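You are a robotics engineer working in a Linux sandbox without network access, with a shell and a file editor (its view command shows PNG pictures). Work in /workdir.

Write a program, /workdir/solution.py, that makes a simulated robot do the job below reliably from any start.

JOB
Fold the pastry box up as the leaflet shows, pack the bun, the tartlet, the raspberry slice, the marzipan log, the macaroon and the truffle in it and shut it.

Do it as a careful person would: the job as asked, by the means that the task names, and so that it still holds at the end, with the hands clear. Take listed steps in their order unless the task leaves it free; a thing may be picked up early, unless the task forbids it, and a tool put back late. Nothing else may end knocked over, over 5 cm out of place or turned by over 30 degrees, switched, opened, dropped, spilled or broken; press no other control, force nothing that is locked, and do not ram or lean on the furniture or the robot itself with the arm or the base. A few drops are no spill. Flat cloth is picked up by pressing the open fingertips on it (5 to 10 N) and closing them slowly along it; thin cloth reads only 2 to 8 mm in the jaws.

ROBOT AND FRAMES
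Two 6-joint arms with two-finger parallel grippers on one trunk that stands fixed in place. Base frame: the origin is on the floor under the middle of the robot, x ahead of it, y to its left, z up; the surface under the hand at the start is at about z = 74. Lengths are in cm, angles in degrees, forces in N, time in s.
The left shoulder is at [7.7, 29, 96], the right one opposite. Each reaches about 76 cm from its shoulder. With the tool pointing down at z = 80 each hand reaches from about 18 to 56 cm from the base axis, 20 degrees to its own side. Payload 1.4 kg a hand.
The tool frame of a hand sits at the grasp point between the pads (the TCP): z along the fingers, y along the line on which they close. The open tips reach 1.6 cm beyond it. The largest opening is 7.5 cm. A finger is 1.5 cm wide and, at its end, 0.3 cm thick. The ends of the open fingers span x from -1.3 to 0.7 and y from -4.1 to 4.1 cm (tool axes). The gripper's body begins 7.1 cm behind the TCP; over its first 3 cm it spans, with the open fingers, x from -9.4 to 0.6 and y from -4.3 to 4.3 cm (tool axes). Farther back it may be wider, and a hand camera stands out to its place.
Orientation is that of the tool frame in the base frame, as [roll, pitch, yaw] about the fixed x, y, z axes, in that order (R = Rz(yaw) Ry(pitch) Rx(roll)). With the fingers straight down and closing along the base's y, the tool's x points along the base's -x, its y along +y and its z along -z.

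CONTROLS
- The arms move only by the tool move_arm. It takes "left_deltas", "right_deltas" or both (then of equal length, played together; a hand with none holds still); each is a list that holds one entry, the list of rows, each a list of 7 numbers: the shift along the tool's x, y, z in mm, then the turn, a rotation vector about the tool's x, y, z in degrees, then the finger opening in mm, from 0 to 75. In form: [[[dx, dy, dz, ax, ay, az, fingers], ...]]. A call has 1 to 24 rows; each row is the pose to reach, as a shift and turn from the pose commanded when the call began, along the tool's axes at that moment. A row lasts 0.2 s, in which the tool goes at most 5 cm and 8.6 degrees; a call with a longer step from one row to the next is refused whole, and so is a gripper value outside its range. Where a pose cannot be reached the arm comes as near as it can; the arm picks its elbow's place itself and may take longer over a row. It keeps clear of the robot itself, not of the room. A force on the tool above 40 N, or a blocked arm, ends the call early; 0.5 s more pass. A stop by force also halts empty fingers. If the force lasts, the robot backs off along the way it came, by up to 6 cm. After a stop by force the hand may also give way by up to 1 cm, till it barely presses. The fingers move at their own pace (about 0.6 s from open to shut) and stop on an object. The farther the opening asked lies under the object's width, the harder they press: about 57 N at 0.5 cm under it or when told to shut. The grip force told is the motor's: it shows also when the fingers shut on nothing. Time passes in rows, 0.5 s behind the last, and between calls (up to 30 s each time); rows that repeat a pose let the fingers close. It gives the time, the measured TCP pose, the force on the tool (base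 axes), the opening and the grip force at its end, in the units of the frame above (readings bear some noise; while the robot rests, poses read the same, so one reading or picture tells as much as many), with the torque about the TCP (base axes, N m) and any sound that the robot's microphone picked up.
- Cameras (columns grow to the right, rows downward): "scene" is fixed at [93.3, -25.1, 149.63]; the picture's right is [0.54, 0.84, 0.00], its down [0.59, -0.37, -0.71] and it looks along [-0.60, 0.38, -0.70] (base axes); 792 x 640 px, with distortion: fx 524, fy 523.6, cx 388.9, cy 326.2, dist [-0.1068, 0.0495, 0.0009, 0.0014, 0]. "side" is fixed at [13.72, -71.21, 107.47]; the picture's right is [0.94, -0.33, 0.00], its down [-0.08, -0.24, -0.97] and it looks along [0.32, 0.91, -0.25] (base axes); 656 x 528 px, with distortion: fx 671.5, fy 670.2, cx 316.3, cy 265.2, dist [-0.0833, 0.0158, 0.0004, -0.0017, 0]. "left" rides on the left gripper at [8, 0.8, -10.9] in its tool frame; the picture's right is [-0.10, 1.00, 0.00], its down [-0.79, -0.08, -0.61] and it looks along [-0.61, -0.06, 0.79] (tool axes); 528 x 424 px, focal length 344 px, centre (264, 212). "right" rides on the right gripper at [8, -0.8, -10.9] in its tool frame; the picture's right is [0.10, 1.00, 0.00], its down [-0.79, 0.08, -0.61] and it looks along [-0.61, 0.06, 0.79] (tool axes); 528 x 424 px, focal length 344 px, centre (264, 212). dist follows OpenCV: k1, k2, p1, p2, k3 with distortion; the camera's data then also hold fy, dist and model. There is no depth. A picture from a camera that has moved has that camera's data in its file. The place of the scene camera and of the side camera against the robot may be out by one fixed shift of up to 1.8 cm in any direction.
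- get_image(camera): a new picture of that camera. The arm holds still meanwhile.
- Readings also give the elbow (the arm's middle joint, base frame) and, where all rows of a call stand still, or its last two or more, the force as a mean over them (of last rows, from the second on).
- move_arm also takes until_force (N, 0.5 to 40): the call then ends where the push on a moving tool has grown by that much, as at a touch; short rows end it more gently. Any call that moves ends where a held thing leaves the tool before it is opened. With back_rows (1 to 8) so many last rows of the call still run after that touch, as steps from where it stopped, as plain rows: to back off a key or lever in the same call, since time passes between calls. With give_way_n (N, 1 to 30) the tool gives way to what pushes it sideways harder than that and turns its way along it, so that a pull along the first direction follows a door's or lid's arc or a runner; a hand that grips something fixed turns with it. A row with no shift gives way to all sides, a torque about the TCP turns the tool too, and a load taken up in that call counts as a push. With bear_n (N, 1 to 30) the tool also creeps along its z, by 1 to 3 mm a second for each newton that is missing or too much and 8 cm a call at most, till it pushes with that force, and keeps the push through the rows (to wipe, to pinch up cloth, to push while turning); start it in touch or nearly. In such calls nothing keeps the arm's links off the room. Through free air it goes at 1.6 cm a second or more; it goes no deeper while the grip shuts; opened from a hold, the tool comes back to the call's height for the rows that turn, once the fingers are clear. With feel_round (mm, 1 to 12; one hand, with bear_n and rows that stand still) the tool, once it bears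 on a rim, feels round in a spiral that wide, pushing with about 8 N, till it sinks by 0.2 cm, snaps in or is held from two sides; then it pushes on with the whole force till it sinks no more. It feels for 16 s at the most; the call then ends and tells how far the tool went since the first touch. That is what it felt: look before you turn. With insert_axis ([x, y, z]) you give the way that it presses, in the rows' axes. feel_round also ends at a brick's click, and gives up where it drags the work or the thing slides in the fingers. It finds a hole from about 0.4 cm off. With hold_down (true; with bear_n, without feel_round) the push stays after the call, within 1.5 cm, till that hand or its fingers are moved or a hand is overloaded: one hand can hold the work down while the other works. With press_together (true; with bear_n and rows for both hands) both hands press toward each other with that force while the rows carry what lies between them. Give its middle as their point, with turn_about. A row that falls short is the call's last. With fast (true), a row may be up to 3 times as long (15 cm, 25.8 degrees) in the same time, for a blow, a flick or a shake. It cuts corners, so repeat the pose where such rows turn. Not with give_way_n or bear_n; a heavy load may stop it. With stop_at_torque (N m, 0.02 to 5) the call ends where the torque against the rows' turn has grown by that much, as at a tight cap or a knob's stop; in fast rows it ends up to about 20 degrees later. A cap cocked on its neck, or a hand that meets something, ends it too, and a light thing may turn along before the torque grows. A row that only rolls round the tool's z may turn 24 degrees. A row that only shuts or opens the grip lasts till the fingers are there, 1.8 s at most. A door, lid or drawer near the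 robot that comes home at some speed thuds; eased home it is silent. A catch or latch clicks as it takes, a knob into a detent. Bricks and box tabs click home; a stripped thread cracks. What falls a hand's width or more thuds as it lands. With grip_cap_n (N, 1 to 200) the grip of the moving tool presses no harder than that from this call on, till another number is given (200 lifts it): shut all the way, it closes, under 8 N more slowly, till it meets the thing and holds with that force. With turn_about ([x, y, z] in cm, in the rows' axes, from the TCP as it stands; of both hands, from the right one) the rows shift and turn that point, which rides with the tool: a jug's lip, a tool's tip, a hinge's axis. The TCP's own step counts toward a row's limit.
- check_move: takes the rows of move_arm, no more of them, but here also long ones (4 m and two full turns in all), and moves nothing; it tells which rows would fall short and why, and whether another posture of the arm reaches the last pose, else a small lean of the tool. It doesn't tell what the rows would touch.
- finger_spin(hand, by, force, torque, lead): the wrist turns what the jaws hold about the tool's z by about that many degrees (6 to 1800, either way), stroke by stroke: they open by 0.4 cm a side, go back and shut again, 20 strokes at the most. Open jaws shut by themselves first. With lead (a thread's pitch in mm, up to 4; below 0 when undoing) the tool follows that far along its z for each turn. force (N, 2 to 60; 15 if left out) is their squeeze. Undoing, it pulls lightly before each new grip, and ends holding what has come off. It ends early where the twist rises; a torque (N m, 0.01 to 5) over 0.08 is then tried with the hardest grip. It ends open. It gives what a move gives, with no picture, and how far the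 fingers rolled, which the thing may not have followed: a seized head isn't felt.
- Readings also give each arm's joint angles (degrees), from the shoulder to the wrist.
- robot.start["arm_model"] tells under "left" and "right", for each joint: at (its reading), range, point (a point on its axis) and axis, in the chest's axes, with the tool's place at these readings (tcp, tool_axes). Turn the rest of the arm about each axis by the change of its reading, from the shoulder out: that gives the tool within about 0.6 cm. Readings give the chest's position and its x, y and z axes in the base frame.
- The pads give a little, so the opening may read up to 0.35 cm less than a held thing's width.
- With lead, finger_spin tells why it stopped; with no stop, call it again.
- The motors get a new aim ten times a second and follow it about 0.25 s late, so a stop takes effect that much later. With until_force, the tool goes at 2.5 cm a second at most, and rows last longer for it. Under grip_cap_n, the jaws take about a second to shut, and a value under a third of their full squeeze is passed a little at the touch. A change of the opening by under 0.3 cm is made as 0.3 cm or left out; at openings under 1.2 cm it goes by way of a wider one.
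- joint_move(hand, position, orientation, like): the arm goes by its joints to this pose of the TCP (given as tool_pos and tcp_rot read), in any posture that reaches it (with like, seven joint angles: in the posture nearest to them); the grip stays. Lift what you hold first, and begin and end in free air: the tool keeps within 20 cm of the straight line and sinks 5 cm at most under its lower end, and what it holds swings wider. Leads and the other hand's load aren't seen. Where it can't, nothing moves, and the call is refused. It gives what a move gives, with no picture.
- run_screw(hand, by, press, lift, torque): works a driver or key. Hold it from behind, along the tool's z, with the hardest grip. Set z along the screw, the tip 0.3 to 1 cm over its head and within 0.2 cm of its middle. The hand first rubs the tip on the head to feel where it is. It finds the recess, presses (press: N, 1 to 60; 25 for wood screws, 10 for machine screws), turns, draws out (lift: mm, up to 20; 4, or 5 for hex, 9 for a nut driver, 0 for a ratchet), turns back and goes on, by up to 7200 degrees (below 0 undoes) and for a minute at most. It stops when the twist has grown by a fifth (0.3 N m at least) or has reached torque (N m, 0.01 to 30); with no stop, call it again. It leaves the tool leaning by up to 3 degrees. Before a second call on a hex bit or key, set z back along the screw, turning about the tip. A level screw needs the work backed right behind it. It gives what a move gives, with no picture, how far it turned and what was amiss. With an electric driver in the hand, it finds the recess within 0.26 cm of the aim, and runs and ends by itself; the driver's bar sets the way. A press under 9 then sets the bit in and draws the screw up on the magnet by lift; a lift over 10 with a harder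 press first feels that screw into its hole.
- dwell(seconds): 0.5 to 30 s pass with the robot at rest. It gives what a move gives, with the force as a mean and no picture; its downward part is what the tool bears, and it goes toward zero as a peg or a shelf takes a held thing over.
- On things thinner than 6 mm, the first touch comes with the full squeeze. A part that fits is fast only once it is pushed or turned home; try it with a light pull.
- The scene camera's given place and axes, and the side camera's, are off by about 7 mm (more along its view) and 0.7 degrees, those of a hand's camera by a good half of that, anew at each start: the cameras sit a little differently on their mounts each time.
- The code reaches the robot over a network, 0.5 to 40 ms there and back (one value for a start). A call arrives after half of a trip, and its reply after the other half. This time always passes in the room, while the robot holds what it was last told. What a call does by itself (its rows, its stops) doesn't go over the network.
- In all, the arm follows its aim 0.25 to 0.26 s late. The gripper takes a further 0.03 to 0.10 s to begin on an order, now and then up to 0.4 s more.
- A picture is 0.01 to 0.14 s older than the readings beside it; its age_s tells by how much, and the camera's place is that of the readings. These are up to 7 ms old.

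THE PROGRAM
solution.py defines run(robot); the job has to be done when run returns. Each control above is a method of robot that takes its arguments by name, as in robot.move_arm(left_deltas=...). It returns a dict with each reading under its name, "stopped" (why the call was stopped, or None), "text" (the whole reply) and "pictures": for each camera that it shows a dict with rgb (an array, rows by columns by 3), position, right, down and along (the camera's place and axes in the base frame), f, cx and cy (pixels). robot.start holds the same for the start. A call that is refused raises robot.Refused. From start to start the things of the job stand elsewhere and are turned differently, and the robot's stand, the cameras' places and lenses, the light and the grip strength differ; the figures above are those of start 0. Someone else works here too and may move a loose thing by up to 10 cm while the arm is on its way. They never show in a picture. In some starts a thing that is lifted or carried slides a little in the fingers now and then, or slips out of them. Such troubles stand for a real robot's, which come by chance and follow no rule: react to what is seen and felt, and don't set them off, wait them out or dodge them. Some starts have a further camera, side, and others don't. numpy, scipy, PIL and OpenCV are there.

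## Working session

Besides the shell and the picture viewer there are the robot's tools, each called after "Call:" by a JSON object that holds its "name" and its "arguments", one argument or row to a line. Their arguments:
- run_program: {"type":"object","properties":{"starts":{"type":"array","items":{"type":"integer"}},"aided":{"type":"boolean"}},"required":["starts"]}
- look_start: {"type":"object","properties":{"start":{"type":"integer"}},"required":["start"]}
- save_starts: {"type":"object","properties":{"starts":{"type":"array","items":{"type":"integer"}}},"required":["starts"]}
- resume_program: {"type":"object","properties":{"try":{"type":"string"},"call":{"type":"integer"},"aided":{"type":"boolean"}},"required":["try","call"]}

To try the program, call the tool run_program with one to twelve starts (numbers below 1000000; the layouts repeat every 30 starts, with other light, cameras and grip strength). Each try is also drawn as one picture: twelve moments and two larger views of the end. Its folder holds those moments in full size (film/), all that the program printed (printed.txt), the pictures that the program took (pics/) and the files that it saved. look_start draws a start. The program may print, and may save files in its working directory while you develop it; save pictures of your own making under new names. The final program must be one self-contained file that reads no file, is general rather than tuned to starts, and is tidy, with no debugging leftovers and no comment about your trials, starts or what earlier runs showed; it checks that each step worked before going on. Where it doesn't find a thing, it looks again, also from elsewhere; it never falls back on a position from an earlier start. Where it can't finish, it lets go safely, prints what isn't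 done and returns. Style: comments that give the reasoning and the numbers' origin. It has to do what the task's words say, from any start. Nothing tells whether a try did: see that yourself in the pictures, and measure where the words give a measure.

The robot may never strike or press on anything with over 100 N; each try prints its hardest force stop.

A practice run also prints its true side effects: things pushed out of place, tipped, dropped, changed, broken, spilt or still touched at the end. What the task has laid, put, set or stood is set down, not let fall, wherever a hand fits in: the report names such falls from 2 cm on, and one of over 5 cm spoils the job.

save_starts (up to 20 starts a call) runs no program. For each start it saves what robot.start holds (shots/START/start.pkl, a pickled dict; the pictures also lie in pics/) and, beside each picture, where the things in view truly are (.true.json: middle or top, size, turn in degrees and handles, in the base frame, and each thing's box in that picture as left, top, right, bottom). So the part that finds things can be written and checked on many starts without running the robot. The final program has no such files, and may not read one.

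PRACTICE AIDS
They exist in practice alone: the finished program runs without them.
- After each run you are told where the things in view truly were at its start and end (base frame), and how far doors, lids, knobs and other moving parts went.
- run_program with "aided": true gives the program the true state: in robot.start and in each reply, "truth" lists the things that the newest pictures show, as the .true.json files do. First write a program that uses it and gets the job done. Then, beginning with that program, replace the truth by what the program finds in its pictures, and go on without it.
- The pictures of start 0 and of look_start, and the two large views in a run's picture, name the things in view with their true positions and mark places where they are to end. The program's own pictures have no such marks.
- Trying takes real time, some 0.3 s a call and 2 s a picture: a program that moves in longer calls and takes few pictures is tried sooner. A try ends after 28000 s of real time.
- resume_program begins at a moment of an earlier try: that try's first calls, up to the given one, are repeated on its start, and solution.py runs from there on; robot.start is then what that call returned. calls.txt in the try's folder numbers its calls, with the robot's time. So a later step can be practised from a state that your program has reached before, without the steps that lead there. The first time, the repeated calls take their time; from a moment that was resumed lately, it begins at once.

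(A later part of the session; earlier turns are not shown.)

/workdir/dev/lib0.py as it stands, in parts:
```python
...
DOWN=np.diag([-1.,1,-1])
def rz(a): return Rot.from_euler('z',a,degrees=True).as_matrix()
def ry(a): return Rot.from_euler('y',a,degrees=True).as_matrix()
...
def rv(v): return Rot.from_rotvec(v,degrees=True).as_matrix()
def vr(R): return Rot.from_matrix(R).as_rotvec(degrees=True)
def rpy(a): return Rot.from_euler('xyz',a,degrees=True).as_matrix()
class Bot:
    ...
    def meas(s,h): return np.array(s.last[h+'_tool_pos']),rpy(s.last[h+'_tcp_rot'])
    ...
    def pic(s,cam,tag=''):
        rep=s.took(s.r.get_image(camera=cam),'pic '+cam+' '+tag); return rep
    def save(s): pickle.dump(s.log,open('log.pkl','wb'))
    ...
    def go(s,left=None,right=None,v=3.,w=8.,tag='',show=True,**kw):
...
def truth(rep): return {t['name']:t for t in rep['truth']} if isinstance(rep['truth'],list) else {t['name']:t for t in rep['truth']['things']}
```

View /workdir/runs/003_start0/film.png

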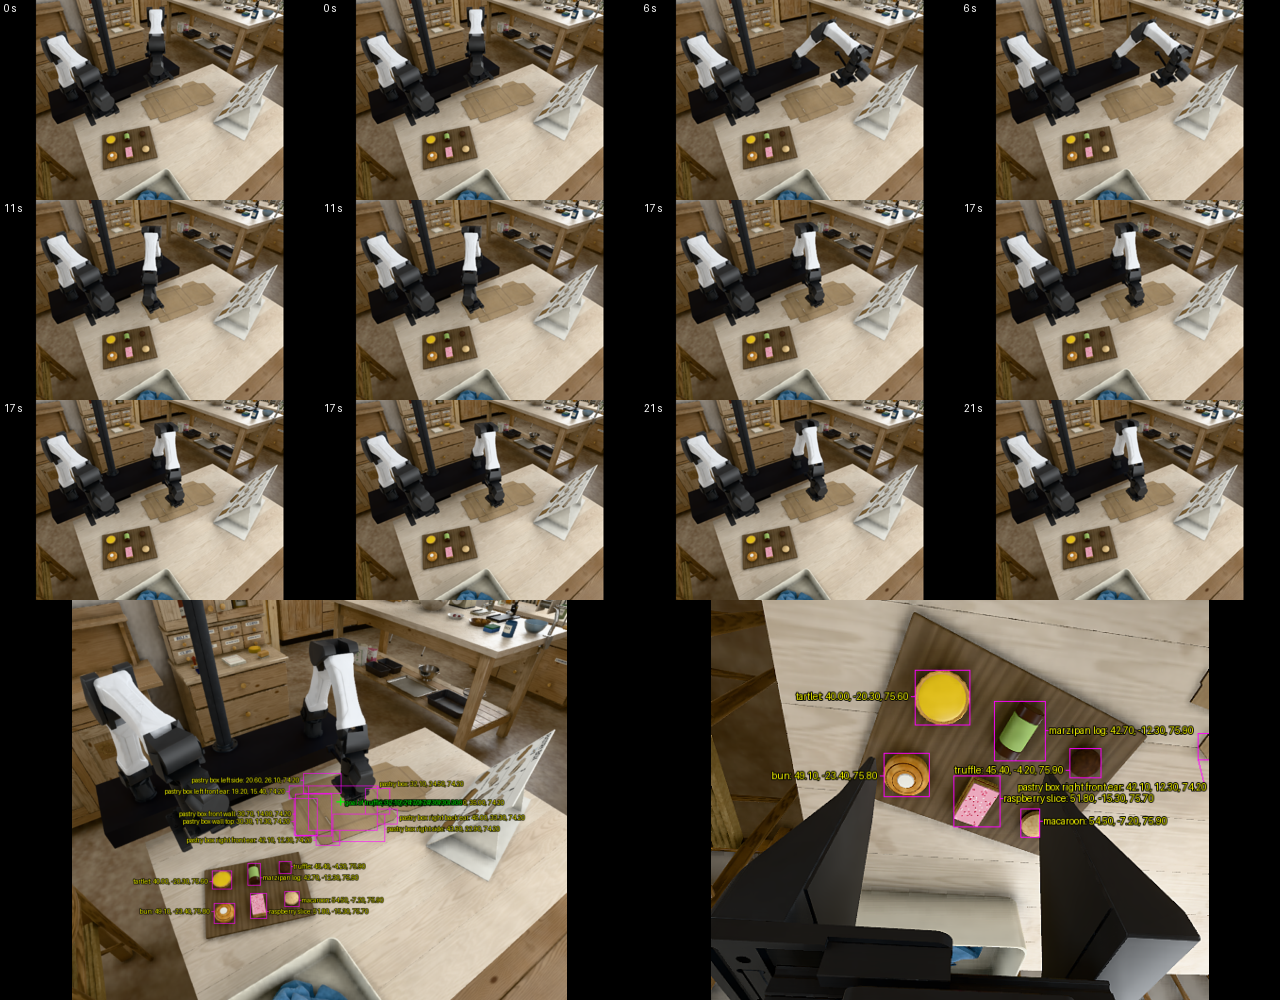

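```bash
cd /workdir/dev; cat > mont.py <<'EOF'
import sys
from PIL import Image, ImageDraw
def mont(files,out,cols=3,scale=1.0):
    ims=[Image.open(f).convert('RGB') for f in files]
    w=int(max(i.width for i in ims)*scale); h=int(max(i.height for i in ims)*scale)
    W=Image.new('RGB',(w*min(cols,len(ims)),h*((len(ims)+cols-1)//cols)))
    for k,(i,f) in enumerate(zip(ims,files)):
        s=min(w/i.width,h/i.height); i=i.resize((int(i.width*s),int(i.height*s)),Image.LANCZOS)
        d=ImageDraw.Draw(i); d.rectangle((0,0,110,12),fill=(0,0,0)); d.text((2,0),f.split('/')[-1][:-4],fill=(255,255,0))
        W.paste(i,((k%cols)*w,(k//cols)*h))
    W.save(out)
if __name__=='__main__':
    mont(sys.argv[3:],'/tmp/m.png',int(sys.argv[1]),float(sys.argv[2]))
EOF
cd ../runs/003_start0/pics; python3 /workdir/dev/mont.py 3 1 004_left.png 006_left.png 009_left.png 011_left.png 013_left.png 016_left.png 018_left.png 020_left.png 025_left.png
```

```text
(no output)
```

View /tmp/m.png

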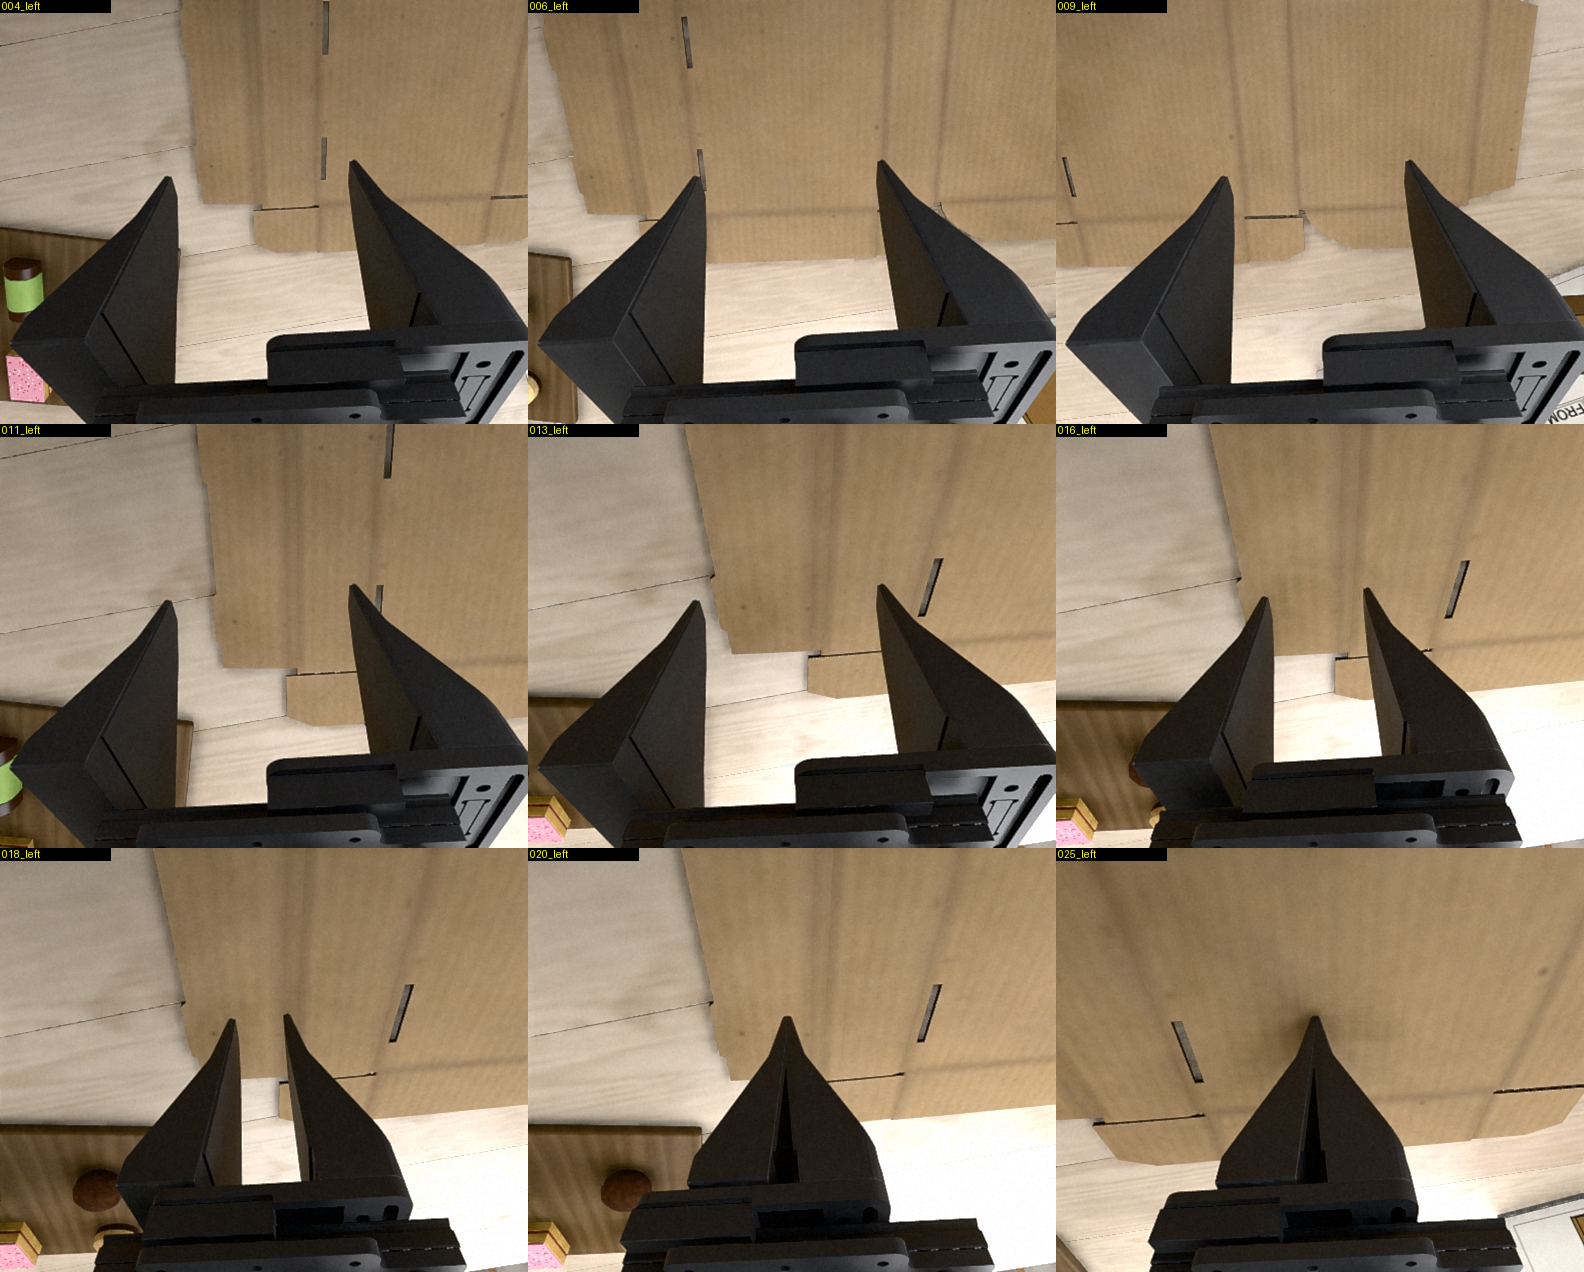

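```bash
cd /workdir/dev; cat > kin0.py <<'EOF'
exec(open('/workdir/dev/lib0.py').read())
st=pickle.load(open('/workdir/shots/0/start.pkl','rb'))
log=pickle.load(open('/workdir/runs/003_start0/log.pkl','rb'))
def fk(m,q):
    R=np.eye(3);p=np.zeros(3)
    for i in (0,1,3,4,5,6):
        a=np.array(m['axis'][i]);a=a/np.linalg.norm(a);c=np.array(m['point'][i])
        Ri=rv(a*(q[i]-m['at'][i])); p=p+R@(c-Ri@c); R=R@Ri
    return p+R@np.array(m['tcp']),R@np.array(m['tool_axes']).T
for tag,r,c in log:
    if 'left_tool_pos' in r:
        p,R=fk(st['arm_model']['left'],r['left_joint angles'])
        print(r['left_joint angles'],p+r['chest position']-r['left_tool_pos'],vr(R@rpy(r['left_tcp_rot']).T))
for s in (0,1,5,13):
  st=pickle.load(open(f'/workdir/shots/{s}/start.pkl','rb'))
  for h in ('left','right'):
    m=st['arm_model'][h]
    q=[0,0,0,90,90,90,0]
    R=np.eye(3);p=np.zeros(3); out=[]
    for i in (0,1,3,4,5,6):
        a=np.array(m['axis'][i]);a=a/np.linalg.norm(a);c=np.array(m['point'][i])
        out.append((p+R@c,R@a))
        Ri=rv(a*(q[i]-m['at'][i])); p=p+R@(c-Ri@c); R=R@Ri
    if s<2:
      print(h)
      for o in out: print('  ',*o)
    print(fk(m,q)[0],fk(m,q)[1].ravel())
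    pc=st['pictures'][h]; Rt=rpy(st[h+'_tcp_rot']); print('cam',Rt.T@(pc['position']-st[h+'_tool_pos']),np.round(Rt.T@pc['right'],3).tolist(),np.round(Rt.T@pc['down'],3).tolist(),np.round(Rt.T@pc['along'],3).tolist(),pc['f'],pc['rgb'].shape)
EOF
python3 kin0.py
```

```text
[21.0, 18.9, 0.0, 85.5, 87.1, 85.3, 20.4] [ 0.03 -0.01 -0.01] [-0.03  0.01  0.04]
[28.7, 39.5, 0.0, 73.4, 82.7, 81.6, 27.4] [0.05 0.04 0.02] [ 0.03 -0.02  0.03]
[9.2, 34.2, 0.0, 82.8, 80.9, 87.0, 8.6] [-0.03  0.01 -0.04] [ 0.    0.05 -0.06]
[-13.1, 39.3, 0.0, 73.5, 84.3, 93.7, -12.6] [ 0.01 -0.02  0.01] [-0.04 -0.01  0.01]
[32.1, 44.5, 0.0, 81.8, 69.0, 80.5, 30.7] [-0.03  0.01 -0.02] [ 0.07 -0.04 -0.07]
[37.0, 32.4, 0.0, 109.5, 32.6, 93.6, 36.8] [-0.    0.04 -0.05] [0.08 0.05 0.1 ]
[37.1, 32.4, 0.0, 109.8, 32.3, 93.9, 36.8] [0.06 0.02 0.  ] [ 0.02 -0.03 -0.  ]
[37.2, 32.4, 0.0, 109.8, 32.3, 93.8, 36.8] [ 0.01 -0.04  0.01] [-0.06  0.03 -0.11]
[37.2, 32.4, 0.0, 109.8, 32.3, 93.8, 36.8] [ 0.01 -0.04  0.01] [-0.06  0.03 -0.11]
[14.9, 28.6, 0.0, 122.3, 22.5, 91.5, 14.7] [-0.04  0.01  0.01] [-0.03  0.04 -0.01]
[15.0, 29.0, 0.0, 122.5, 21.1, 91.7, 14.8] [ 0.01  0.   -0.01] [0.04 0.02 0.03]
[15.0, 29.0, 0.0, 122.5, 21.3, 91.5, 14.8] [ 0.03 -0.02 -0.02] [ 0.   -0.04  0.02]
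[15.0, 29.4, 0.0, 122.4, 21.3, 91.6, 14.8] [-0.05  0.   -0.05] [-0.02  0.03  0.  ]
[15.0, 29.4, 0.0, 122.3, 21.4, 91.6, 14.8] [-0.01  0.   -0.02] [0.08 0.03 0.02]
[11.6, 24.5, 0.0, 122.1, 34.4, 89.9, 11.5] [ 0.01  0.   -0.01] [ 0.    0.01 -0.  ]
left
   [ 6.   30.   -4.09] [ 0.  0. -1.]
   [ 8. 30.  0.] [0. 1. 0.]
   [ 8.   29.99 26.4 ] [ 0.  1. -0.]
   [32.5  29.99 32.4 ] [ 0.  1. -0.]
   [36.45 30.   25.  ] [ 1. -0. -0.]
   [32.5  30.   21.47] [0. 0. 1.]
[28.1  30.    8.37] [-1.  0. -0.  0.  1. -0.  0. -0. -1.]
cam [  8.03   0.8  -10.94] [-0.097, 0.995, 0.0] [-0.787, -0.077, -0.612] [-0.609, -0.06, 0.791] 344.1 (424, 528, 3)
right
   [  6.   -30.    -4.09] [0. 0. 1.]
   [  8. -30.   0.] [-0.  1.  0.]
   [  8.   -29.99  26.4 ] [-0.  1. -0.]
   [ 32.5  -29.99  32.4 ] [-0.  1.  0.]
   [ 36.45 -29.99  25.  ] [-1. -0.  0.]
   [ 32.5  -30.    21.47] [-0.  0. -1.]
[ 28.09 -29.99   8.37] [-1. -0. -0.  0.  1.  0.  0.  0. -1.]
cam [  8.07  -0.81 -11.01] [0.097, 0.995, -0.001] [-0.787, 0.076, -0.612] [-0.609, 0.06, 0.791] 344.1 (424, 528, 3)
left
   [ 6.   30.   -4.09] [ 0.  0. -1.]
   [ 7.99 30.   -0.  ] [-0.  1.  0.]
   [ 8.  30.  26.4] [-0.  1. -0.]
   [32.5 30.  32.4] [-0.  1. -0.]
   [36.45 30.   25.01] [1. 0. 0.]
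   [32.5  30.   21.47] [-0. -0.  1.]
[28.1  30.01  8.38] [-1. -0.  0. -0.  1.  0. -0.  0. -1.]
cam [  8.01   0.76 -10.95] [-0.096, 0.995, 0.0] [-0.786, -0.076, -0.613] [-0.61, -0.059, 0.79] 344.1 (424, 528, 3)
right
   [  6.   -30.    -4.09] [0. 0. 1.]
   [  8. -30.   0.] [-0.  1.  0.]
   [  8.  -30.   26.4] [-0.  1.  0.]
   [ 32.5 -30.   32.4] [-0.  1. -0.]
   [ 36.45 -30.    25.  ] [-1. -0. -0.]
   [ 32.5  -30.01  21.47] [ 0.  0. -1.]
[ 28.1  -30.     8.37] [-1. -0.  0.  0.  1.  0. -0.  0. -1.]
cam [  8.03  -0.86 -11.04] [0.098, 0.995, -0.001] [-0.786, 0.077, -0.613] [-0.61, 0.061, 0.79] 344.1 (424, 528, 3)
[28.1  30.    8.38] [-1. -0.  0.  0.  1.  0.  0.  0. -1.]
cam [  7.99   0.78 -10.94] [-0.098, 0.995, 0.001] [-0.787, -0.077, -0.612] [-0.609, -0.061, 0.791] 344.1 (424, 528, 3)
[ 28.09 -30.     8.36] [-1. -0.  0. -0.  1.  0. -0.  0. -1.]
cam [  8.05  -0.83 -11.03] [0.097, 0.995, 0.001] [-0.787, 0.078, -0.612] [-0.609, 0.059, 0.791] 344.1 (424, 528, 3)
[28.1  30.    8.37] [-1. -0.  0.  0.  1.  0. -0.  0. -1.]
cam [  8.     0.83 -10.93] [-0.098, 0.995, 0.002] [-0.788, -0.077, -0.612] [-0.608, -0.061, 0.791] 344.1 (424, 528, 3)
[ 28.09 -30.     8.37] [-1. -0. -0. -0.  1.  0.  0.  0. -1.]
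cam [  8.02  -0.72 -11.02] [0.097, 0.995, 0.001] [-0.787, 0.078, -0.612] [-0.609, 0.058, 0.791] 344.1 (424, 528, 3)
```

```bash
cd /workdir/dev; cat > rect0.py <<'EOF'
exec(open('/workdir/dev/lib0.py').read())
import cv2,json,glob
def project(pc,P):
    M=np.array([pc['right'],pc['down'],pc['along']],float)
    Q=(P-np.array(pc['position']))@M.T
    x=Q[...,0]/Q[...,2];y=Q[...,1]/Q[...,2]
    if 'dist' in pc:
        k1,k2,p1,p2,k3=pc['dist'];r2=x*x+y*y;f=1+k1*r2+k2*r2*r2+k3*r2**3
        x,y=x*f+2*p1*x*y+p2*(r2+2*x*x),y*f+p1*(r2+2*y*y)+2*p2*x*y
    return np.stack([pc['f']*x+pc['cx'],pc.get('fy',pc['f'])*y+pc['cy']],-1)
def rect(pc,c,yaw,S=12,z=74.3,X=(-18,18),Y=(-23,37)):
    xs=np.arange(X[0],X[1],1/S);ys=np.arange(Y[1],Y[0],-1/S)
    g=np.stack([*np.meshgrid(xs,ys),np.zeros((len(ys),len(xs)))],-1)@rz(yaw).T+[c[0],c[1],z]
    uv=project(pc,g).astype(np.float32)
    return cv2.remap(pc['rgb'],uv[...,0],uv[...,1],cv2.INTER_CUBIC)
if __name__=='__main__':
    ims=[]
    for s in (0,5,14,19):
        st=pickle.load(open(f'/workdir/shots/{s}/start.pkl','rb'))
        t=json.load(open(f'/workdir/shots/{s}/pics/000_scene.true.json'))['things'][0]
        ims.append(rect(st['pictures']['scene'],t['centre'],t['yaw']))
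    cv2.imwrite('/tmp/a.png',np.hstack(ims)[...,::-1])
EOF
python3 rect0.py
```

```text
(no output)
```

View /tmp/a.png

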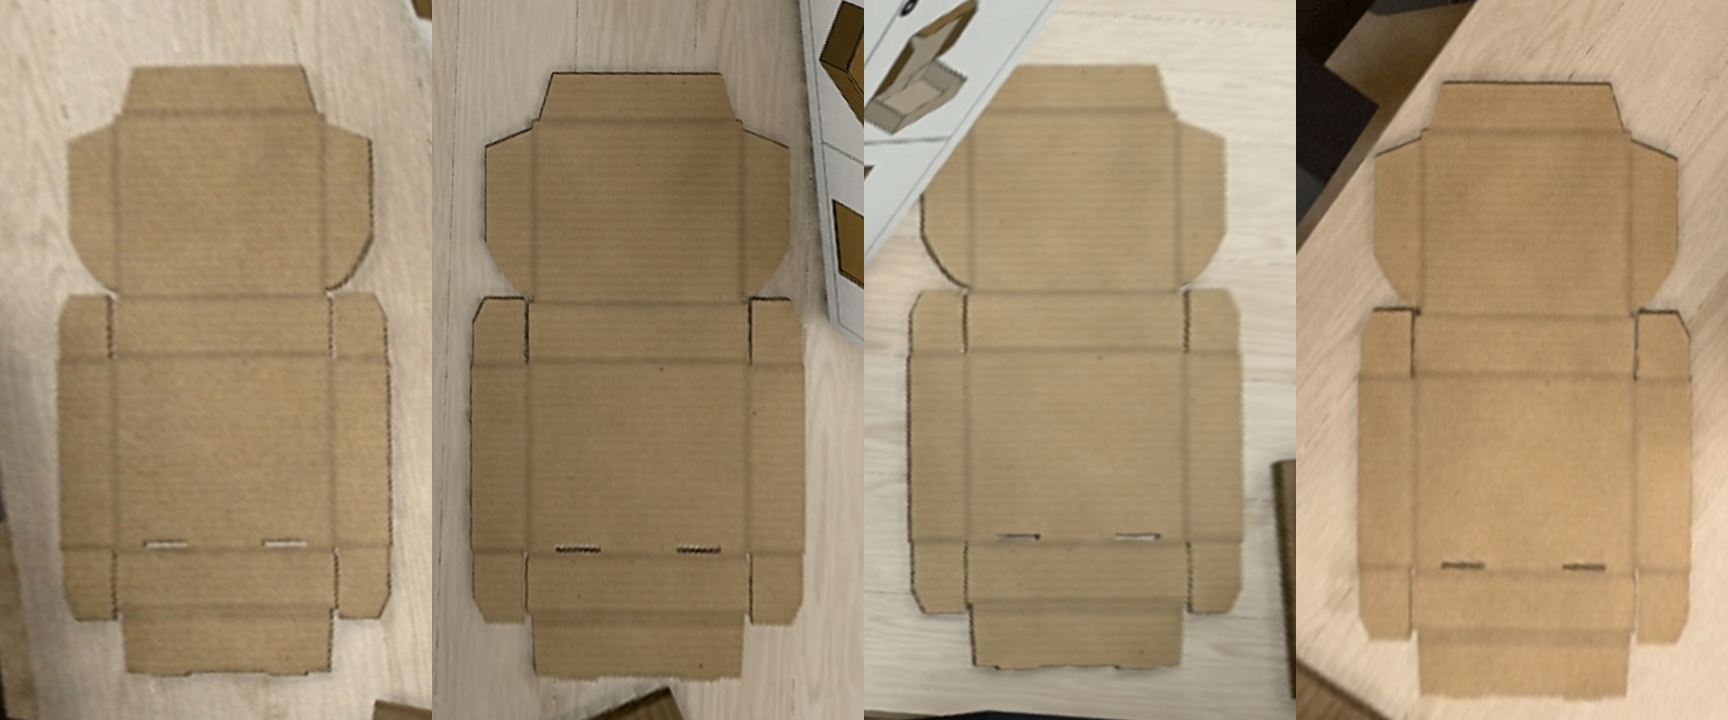

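```bash
cd /workdir/dev; cat > rect1.py <<'EOF'
exec(open('/workdir/dev/rect0.py').read().split("if __name__")[0])
log=pickle.load(open('/workdir/runs/003_start0/log.pkl','rb'))
ims=[]
for tag,r,c in log:
    if 'left' in r.get('pictures',{}):
        im=rect(r['pictures']['left'],[32.1,24.5],-8,S=12)
        for x in (-13.95,-9.15,9.15,13.95): cv2.line(im,(int((x+18)*12),0),(int((x+18)*12),720),(255,0,0))
        for y in (-12.96,-8.15,8.15,12.95): cv2.line(im,(0,int((37-y)*12)),(500,int((37-y)*12)),(255,0,0))
        ims.append(im)
cv2.imwrite('/tmp/a.png',np.hstack([ims[i] for i in (1,2,3,5)])[...,::-1])
for tag,r,c in log:
    for t in r.get('truth',[]):
        if 'lid' in t['name']:
            f=lambda p: rz(8)@(np.array(p)-[32.1,24.5,74.1])
            print(t['name'],f(t['centre']),f(t['pivot']),[f(h) for h in t.get('handles',[])],t['shut_open'])
    if any('lid flap' in t['name'] for t in r.get('truth',[])): break
EOF
python3 rect1.py
```

```text
pastry box lid [-0.07 20.59  0.  ] [ 0.   12.93  0.  ] [] [90.0, 0.0]
pastry box right lid wing [10.48 20.96  0.  ] [ 8.62 20.6   0.  ] [array([11.84, 22.06,  0.  ])] [90.0, 0.0]
pastry box left lid wing [-10.6   20.83   0.  ] [-8.75 20.58  0.  ] [array([-11.97,  21.95,   0.  ])] [90.0, 0.0]
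pastry box lid flap [-0.1  30.18  0.  ] [-0.13 28.26  0.  ] [array([-0.07, 31.4 ,  0.  ])] [90.0, 0.0]
```

View /tmp/a.png

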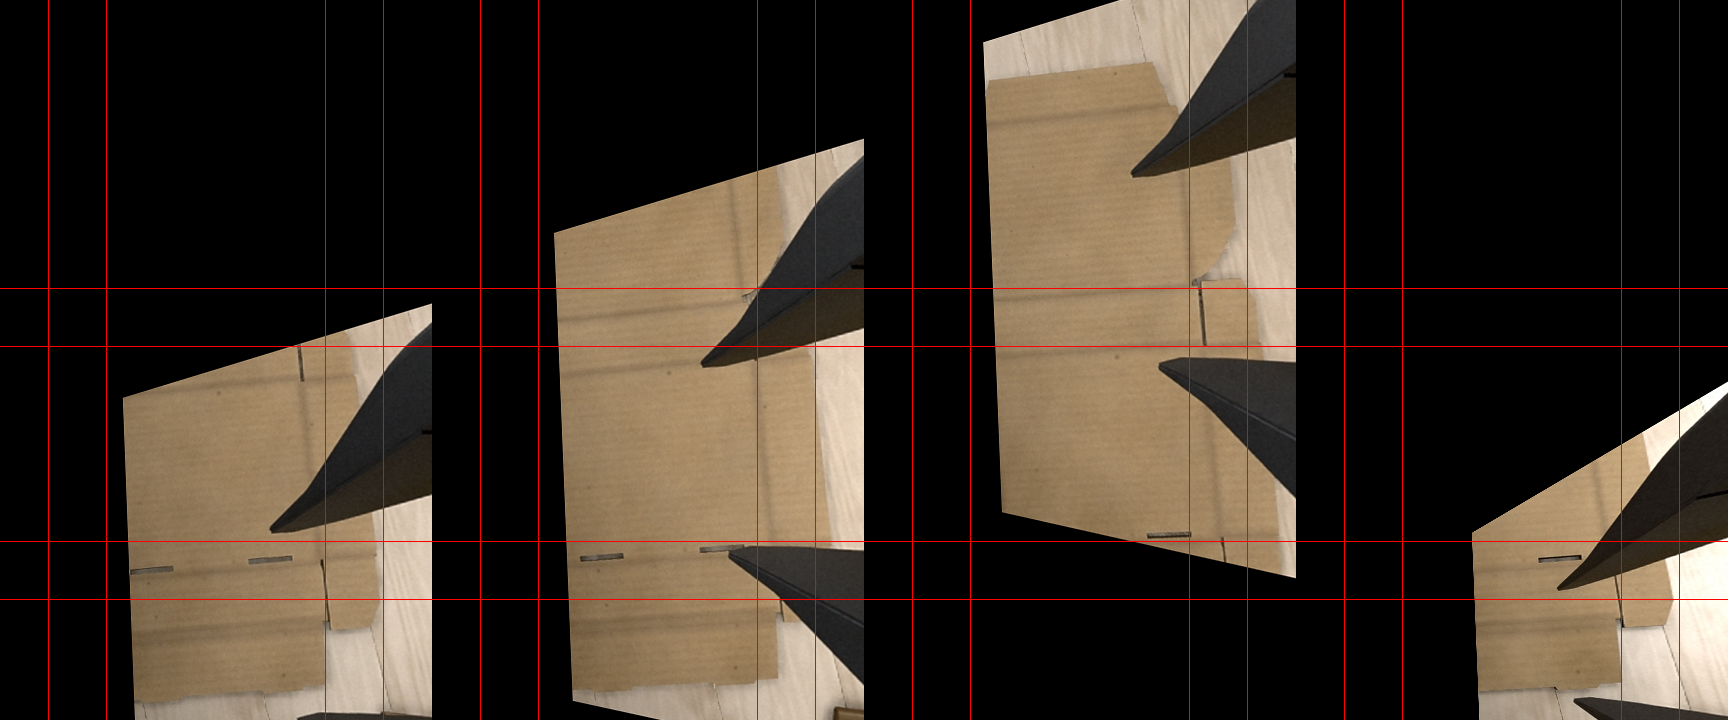

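```bash
cd /workdir/dev; cat > rect2.py <<'EOF'
exec(open('/workdir/dev/rect0.py').read().split("if __name__")[0])
ims=[]
S=2.6
for s in range(30):
    st=pickle.load(open(f'/workdir/shots/{s}/start.pkl','rb'))
    im=rect(st['pictures']['scene'],[0,0],-90,S=S,z=74,X=(-75,50),Y=(-5,90)).copy()
    f=lambda x,y:(int((-y+75)*S),int((90-x)*S))
    for y in (30,-30):
        cv2.circle(im,f(6,y),3,(255,0,0),-1); cv2.circle(im,f(6,y),int(52*S),(255,0,0),1)
    cv2.putText(im,str(s),(5,20),0,.7,(0,255,0),2)
    ims.append(im)
cv2.imwrite('/tmp/a.png',np.vstack([np.hstack(ims[i*6:i*6+6]) for i in range(5)])[...,::-1])
EOF
python3 rect2.py
```

```text
(no output)
```

View /tmp/a.png

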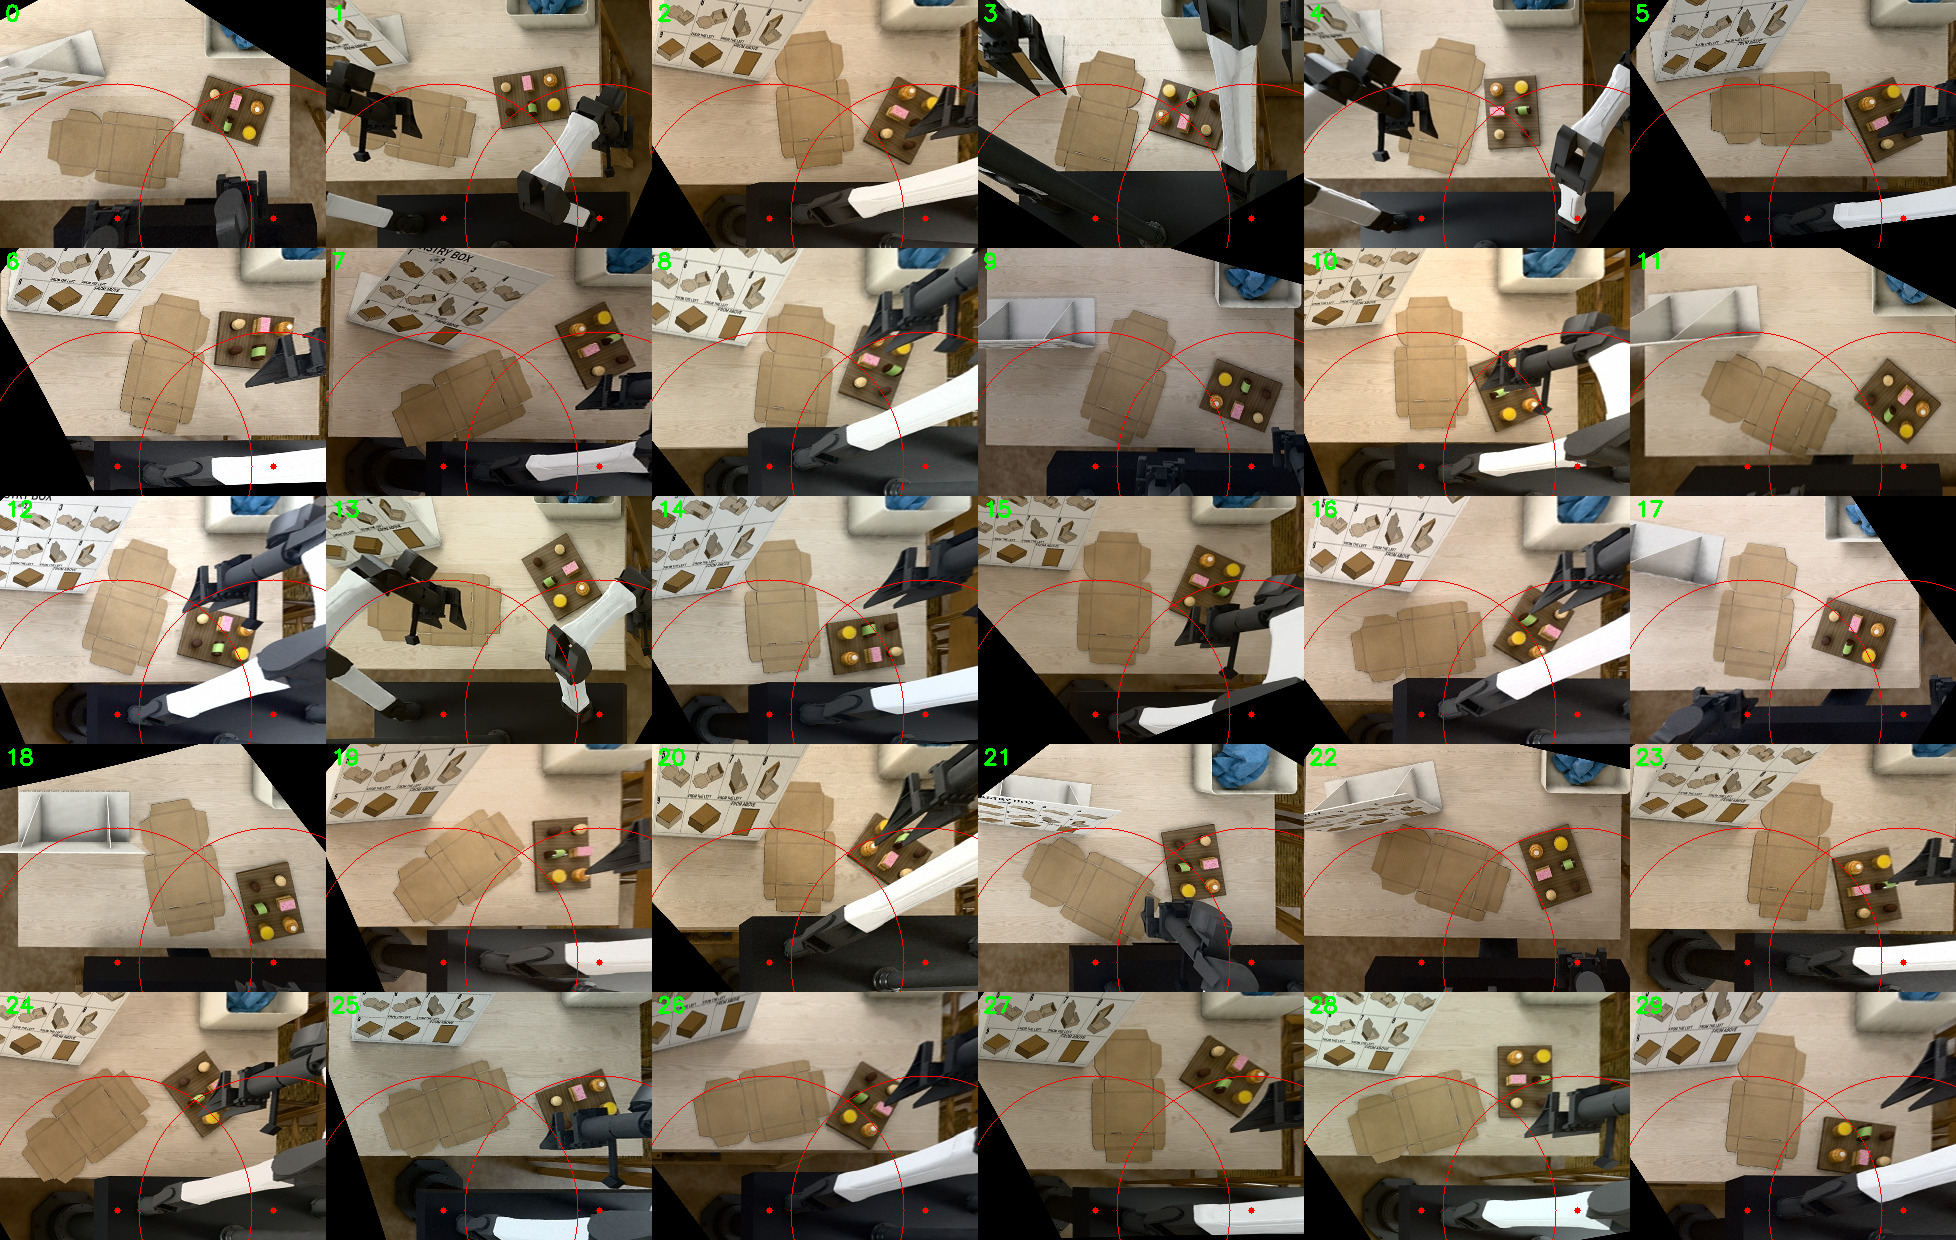

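```bash
cd /workdir/dev; cat >> lib0.py <<'EOF'
SG={'left':1,'right':-1}
def ik(h,p,R):
    W=np.array(p,float)-R@[4.4,0,16.63]-[6,30*SG[h],95.99]
    a1=np.degrees(np.arctan2(W[1],W[0]))
    ph,a5,a6=Rot.from_matrix(rz(-a1)@R@DOWN).as_euler('YXZ',degrees=True)
    V=rz(-a1)@W-[2,0,0]-ry(ph)@[0,0,-7.4]
    d=np.hypot(V[0],V[2]); L1,L2=26.4,np.hypot(24.5,6)
    c=(d*d-L1*L1-L2*L2)/(2*L1*L2); e=np.degrees(np.arccos(np.clip(c,-1,1)))
    a2=np.degrees(np.arctan2(V[0],V[2])-np.arctan2(L2*np.sin(np.radians(e)),L1+L2*np.cos(np.radians(e))))
    a3=e-(90-np.degrees(np.arctan2(6,24.5)))
    return np.array([a1,a2,a3,ph-a2-a3,a5,a6]),d
def reach(h,p,R):
    a,d=ik(h,p,R)
    return min((51.3-d)*4,-2-a[3],a[3]+178,88-abs(a[4]),118-abs(a[5]),85-a[2])
def ang(rep):
    return {k[11:]:v['now'] for k,v in truth(rep).items() if 'now' in v}
def boxpose(rep):
    t=truth(rep)['pastry box']; return t['centre'],t['yaw'],t['tilt']
def settle(b,h,p,R=None,n=2,tag='settle'):
    for i in range(n):
        m,Rm=b.meas(h); e=np.array(p)-m
        if np.linalg.norm(e)<.1: break
        b.go(**{h:[(b.cmd[h][0]+e,b.cmd[h][1])]},show=False)
    print(tag,h,'err',b.meas(h)[0]-p,'meas-cmd',b.meas(h)[0]-b.cmd[h][0])
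EOF
cat > e2.py <<'EOF'
def run(robot):
    b=Bot(robot)
    c,yaw,_=boxpose(robot.start); Rb=rz(yaw); c=np.array([c[0],c[1],74.])
    W=lambda x,y,z: c+Rb@[x,y,z]
    D=rz(yaw+90)@DOWN
    b.go(left=[(W(-17,0,15),D,0)],right=[(W(3,0,15),D,0)])
    b.go(left=[(W(-16,0,4),D,0)],right=[(W(0,0,4),D,0)])
    b.pic('left'); b.pic('right'); b.pic('scene')
    for z in (2.5,2,1.5,1,.5,0):
        b.go(right=[(W(0,0,z),D,0)]*3,tag=f'R z={z}'); print(b.last['right_mean force'])
    for z in (2.5,2,1.5):
        b.go(left=[(W(-16,0,z),D,0)]*3,tag=f'L z={z}')
    b.pic('left')
    for x in (-15,-14.5,-14,-13.5,-13):
        r=b.go(left=[(W(x,0,1.7),D,0)]*3,tag=f'L x={x}'); print(r['left_mean force'],boxpose(r),ang(r))
    b.pic('left')
    for a in (10,20,30,45,60):
        r=b.go(left=[(W(-9.15-3.8*np.cos(np.radians(a)),0,1.7+4.2*np.sin(np.radians(a))),D,0)]*3,tag=f'L a={a}'); print(r['left_mean force'],boxpose(r),ang(r))
        if a in(30,60): b.pic('left'); b.pic('scene')
    r=b.go(left=[(W(-17,0,6),D,0)]*3); print(ang(r))
    for i in range(3):
        r=robot.dwell(seconds=5); print(ang(r))
    b.save()
EOF
cat lib0.py e2.py > ../solution.py; python3 -c "
exec(open('lib0.py').read())
print(ik('left',[30.96,12.48,95.34],rpy([-179.6,0.3,179.8])),ik('right',[37.73,-19.45,95.31],rpy([179.8,0,180])))"
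```

```text
(array([-30.75,  15.08,   3.44, -18.97,  -0.19,  30.55]), np.float64(39.64755818246141)) (array([ 16.19,  23.22,  -7.39, -15.89,   0.19, -16.19]), np.float64(42.5872289916071))
```

Call:
{"name": "run_program", "arguments": {
  "starts": [18],
  "aided": true
}}

```text
start 18: the program crashed; ended at 19 s after 19 calls; force stops 0; side effects: gift is still touched; picture: runs/004_start18/film.png
truly, at the start (base frame, cm): pastry box middle [37.1, 5.6, 74.1], turned -80.0 degrees; bun middle [23.8, -33.2, 75.8], turned 103.0 degrees; pastry box inside top [37.2, 5.6, 74.3], turned -80.0 degrees; tartlet middle [21.6, -23.9, 75.6], turned 103.0 degrees; raspberry slice middle [32.1, -31.3, 75.7], turned 103.0 degrees; marzipan log middle [29.9, -21.9, 75.9], turned 103.0 degrees; macaroon middle [40.4, -29.3, 75.9], turned 103.0 degrees; truffle middle [38.2, -20.0, 75.9], turned 103.0 degrees; pastry box right front ear middle [28.4, -7.6, 74.1], turned to -0.0 degrees (shut 90.0, open 0.0); pastry box front wall middle [26.6, 3.8, 74.1], turned to -0.0 degrees (shut 90.0, open 0.0); pastry box wall top middle [23.9, 3.4, 74.1], turned to -0.0 degrees (shut 90.0, open 0.0); pastry board middle [31.0, -26.6, 74.4], turned 103.0 degrees; pastry box inner wall middle [21.3, 2.9, 74.1], turned to -0.0 degrees (shut 90.0, open 0.0); pastry box right side middle [39.0, -5.8, 74.1], turned to 0.0 degrees (shut 90.0, open 0.0); pastry box left front ear middle [24.5, 15.2, 74.1], turned to -0.0 degrees (shut 90.0, open 0.0); pastry box right back ear middle [49.4, -4.0, 74.1], turned to 0.0 degrees (shut 90.0, open 0.0)
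truly, at the end (base frame, cm): pastry box middle [37.1, 5.6, 74.1], turned -80.0 degrees; bun middle [23.8, -33.2, 75.8], turned 103.0 degrees; pastry box inside top [37.2, 5.6, 74.3], turned -80.0 degrees; tartlet middle [21.6, -23.9, 75.6], turned 103.0 degrees; raspberry slice middle [32.1, -31.3, 75.7], turned 103.0 degrees; marzipan log middle [29.9, -21.9, 75.9], turned 103.0 degrees; macaroon middle [40.4, -29.3, 75.9], turned 103.0 degrees; truffle middle [38.2, -20.0, 75.9], turned 103.0 degrees; pastry box left side middle [35.1, 17.0, 74.1], turned to 0.0 degrees (shut 90.0, open 0.0); pastry box back wall middle [47.5, 7.4, 74.1], turned to 0.0 degrees (shut 90.0, open 0.0); pastry box left back ear middle [45.5, 18.8, 74.1], turned to 0.0 degrees (shut 90.0, open 0.0); pastry box front wall middle [26.6, 3.8, 74.1], turned to 0.0 degrees (shut 90.0, open 0.0); pastry box left front ear middle [24.5, 15.2, 74.2], turned to 0.0 degrees (shut 90.0, open 0.0); pastry box right side middle [39.0, -5.8, 74.1], turned to 0.0 degrees (shut 90.0, open 0.0); pastry box wall top middle [23.9, 3.4, 74.1], turned to -0.0 degrees (shut 90.0, open 0.0); pastry box right back ear middle [49.4, -4.0, 74.1], turned to 0.0 degrees (shut 90.0, open 0.0)
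truly, parts that move: pastry box right front ear turns from 90 (shut) to 0 (open) degrees: -0 at the start, -0 to -0 on the way, -0 at the end; pastry box front wall turns from 90 (shut) to 0 (open) degrees: -0 at the start, -0 to -0 on the way, 0 at the end; pastry box wall top turns from 90 (shut) to 0 (open) degrees: -0 at the start, -0 to -0 on the way, -0 at the end; pastry box inner wall turns from 90 (shut) to 0 (open) degrees: -0 at the start, -0 to -0 on the way, -0 at the end; pastry box right side turns from 90 (shut) to 0 (open) degrees: 0 at the start, 0 to 0 on the way, 0 at the end; pastry box left front ear turns from 90 (shut) to 0 (open) degrees: -0 at the start, -0 to -0 on the way, 0 at the end; pastry box right back ear turns from 90 (shut) to 0 (open) degrees: 0 at the start, 0 to 0 on the way, 0 at the end; pastry box left side turns from 90 (shut) to 0 (open) degrees: 0 at the start, 0 to 0 on the way, 0 at the end
.05 0.07 0.62] [ 0.13 -0.18  0.  ] F [-0.2, -0.7, 1.2] op 0.0
[-1.68, -2.09, 2.6]
[9] R z=1 t=9.3 right pos [37.16  5.67 76.09] meas-cmd [0.06 0.07 1.09] [ 0.12 -0.08  0.  ] F [-3.0, -3.3, 3.3] op 0.0
[-5.41, -5.77, 3.69]
[10] R z=0.5 t=10.4 right pos [37.17  5.67 76.07] meas-cmd [0.07 0.07 1.57] [ 0.12 -0.08 -0.1 ] F [-1.9, -3.0, 4.3] op 0.0
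[-1.16, -1.66, 4.52]
[11] R z=0 t=11.6 right pos [37.18  5.69 76.04] meas-cmd [0.08 0.09 2.04] [ 0.12 -0.08 -0.1 ] F [-1.4, -1.2, 6.8] op 0.0
[-1.73, -1.69, 6.93]
[12] L z=2.5 t=12.7 left pos [34.41 21.39 76.65] meas-cmd [0.09 0.03 0.15] [-0.03 -0.41 -0.  ] F [3.3, -0.1, -0.6] op 0.0
[13] L z=2 t=13.8 left pos [34.36 21.35 76.16] meas-cmd [ 0.04 -0.01  0.16] [ 0.07 -0.39 -0.  ] F [0.5, 0.4, 0.2] op 0.0
[14] L z=1.5 t=14.9 left pos [34.39 21.36 75.58] meas-cmd [0.07 0.   0.08] [ 0.05 -0.3  -0.  ] F [0.7, 1.2, 0.4] op 0.0
[16] L x=-15 t=16.1 left pos [34.44 20.34 75.72] meas-cmd [-0.06 -0.03  0.02] [ 0.05 -0.3  -0.  ] F [-1.0, 1.3, 0.9] op 0.0
[-3.44, 1.86, 1.54] ([37.1, 5.6, 74.1], -80.0, 0) {'left side': 0.0, 'back wall': 0.0, 'front wall': 0.0, 'left back ear': 0.0, 'left front ear': 0.0, 'right side': 0.0, 'wall top': -0.0, 'right back ear': 0.0}
[17] L x=-14.5 t=17.2 left pos [34.56 19.93 75.77] meas-cmd [-0.02  0.05  0.07] [-0.05 -0.31 -0.  ] F [-1.9, 0.5, 0.7] op 0.0
[-2.35, 0.91, 0.42] ([37.1, 5.6, 74.1], -80.0, 0) {'left side': 0.0, 'back wall': 0.0, 'front wall': 0.0, 'left back ear': 0.0, 'left front ear': 0.0, 'right side': 0.0, 'wall top': -0.0, 'right back ear': 0.0}
[18] L x=-14 t=18.4 left pos [34.69 19.42 75.82] meas-cmd [0.02 0.03 0.12] [-0.03 -0.41 -0.  ] F [-2.3, 1.0, 1.0] op 0.0
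[-3.12, 1.62, 0.78] ([37.1, 5.6, 74.1], -80.0, 0) {'left side': 0.0, 'back wall': 0.0, 'left back ear': 0.0, 'front wall': 0.0, 'left front ear': 0.0, 'right side': 0.0, 'wall top': -0.0, 'right back ear': 0.0}
[19] L x=-13.5 t=19.1 left pos [34.7  19.42 75.82] meas-cmd [-0.06  0.53  0.12] [-0.03 -0.41 -0.  ] F [-0.9, 0.9, 1.0] op 0.0
Traceback (most recent call last):
  File "solution.py", line 95, in run
    r=b.go(left=[(W(x,0,1.7),D,0)]*3,tag=f'L x={x}'); print(r['left_mean force'],boxpose(r),ang(r))
                                                            ~^^^^^^^^^^^^^^^^^^^
KeyError: 'left_mean force'
```

```bash
cd /workdir/runs/004_start18; head -20 printed.txt | cut -c1-200; tail -3 calls.txt; cd pics; ls; python3 /workdir/dev/mont.py 2 1 003_left.png 004_right.png 005_scene.png ../film/11*.png
```

```text
[1]  t=3.4 left pos [34.15 22.62 88.86] meas-cmd [ 0.    0.28 -0.14] [0.2  0.04 0.2 ] F [2.7, -0.6, 0.1] op 0.0
[1]  t=3.4 right pos [37.47  2.54 89.21] meas-cmd [-0.15 -0.11  0.21] [ 0.02 -0.1  -0.  ] F [-8.8, -8.5, -3.1] op 0.0
[2]  t=4.7 left pos [34.58 21.58 78.28] meas-cmd [0.26 0.22 0.28] [-0.01 -0.51 -0.  ] F [0.0, 0.7, 1.8] op 0.0
[2]  t=4.7 right pos [37.05  5.61 78.2 ] meas-cmd [-0.05  0.01  0.2 ] [ 0.  0. -0.] F [1.7, 2.0, 0.7] op 0.0
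[6] R z=2.5 t=5.9 right pos [37.16  5.64 76.93] meas-cmd [0.06 0.04 0.43] [ 0.23 -0.16 -0.1 ] F [-0.8, 0.2, -0.3] op 0.0
[-0.39, -0.44, 1.07]
[7] R z=2 t=7.0 right pos [37.07  5.58 76.28] meas-cmd [-0.03 -0.02  0.28] [-0.02  0.1  -0.  ] F [-0.4, -1.7, 0.1] op 0.0
[-0.94, -1.08, 0.88]
[8] R z=1.5 t=8.2 right pos [37.15  5.67 76.12] meas-cmd [0.05 0.07 0.62] [ 0.13 -0.18  0.  ] F [-0.2, -0.7, 1.2] op 0.0
[-1.68, -2.09, 2.6]
[9] R z=1 t=9.3 right pos [37.16  5.67 76.09] meas-cmd [0.06 0.07 1.09] [ 0.12 -0.08  0.  ] F [-3.0, -3.3, 3.3] op 0.0
[-5.41, -5.77, 3.69]
[10] R z=0.5 t=10.4 right pos [37.17  5.67 76.07] meas-cmd [0.07 0.07 1.57] [ 0.12 -0.08 -0.1 ] F [-1.9, -3.0, 4.3] op 0.0
[-1.16, -1.66, 4.52]
[11] R z=0 t=11.6 right pos [37.18  5.69 76.04] meas-cmd [0.08 0.09 2.04] [ 0.12 -0.08 -0.1 ] F [-1.4, -1.2, 6.8] op 0.0
[-1.73, -1.69, 6.93]
[12] L z=2.5 t=12.7 left pos [34.41 21.39 76.65] meas-cmd [0.09 0.03 0.15] [-0.03 -0.41 -0.  ] F [3.3, -0.1, -0.6] op 0.0
[13] L z=2 t=13.8 left pos [34.36 21.35 76.16] meas-cmd [ 0.04 -0.01  0.16] [ 0.07 -0.39 -0.  ] F [0.5, 0.4, 0.2] op 0.0
[14] L z=1.5 t=14.9 left pos [34.39 21.36 75.58] meas-cmd [0.07 0.   0.08] [ 0.05 -0.3  -0.  ] F [0.7, 1.2, 0.4] op 0.0
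[16] L x=-15 t=16.1 left pos [34.44 20.34 75.72] meas-cmd [-0.06 -0.03  0.02] [ 0.05 -0.3  -0.  ] F [-1.0, 1.3, 0.9] op 0.0
17 17.2 s move_arm
18 18.4 s move_arm
19 19.1 s move_arm
000_left.json
000_left.png
000_right.json
000_right.png
000_scene.json
000_scene.png
000_side.json
000_side.png
003_left.json
003_left.png
004_right.json
004_right.png
005_scene.json
005_scene.png
016_left.json
016_left.png
```

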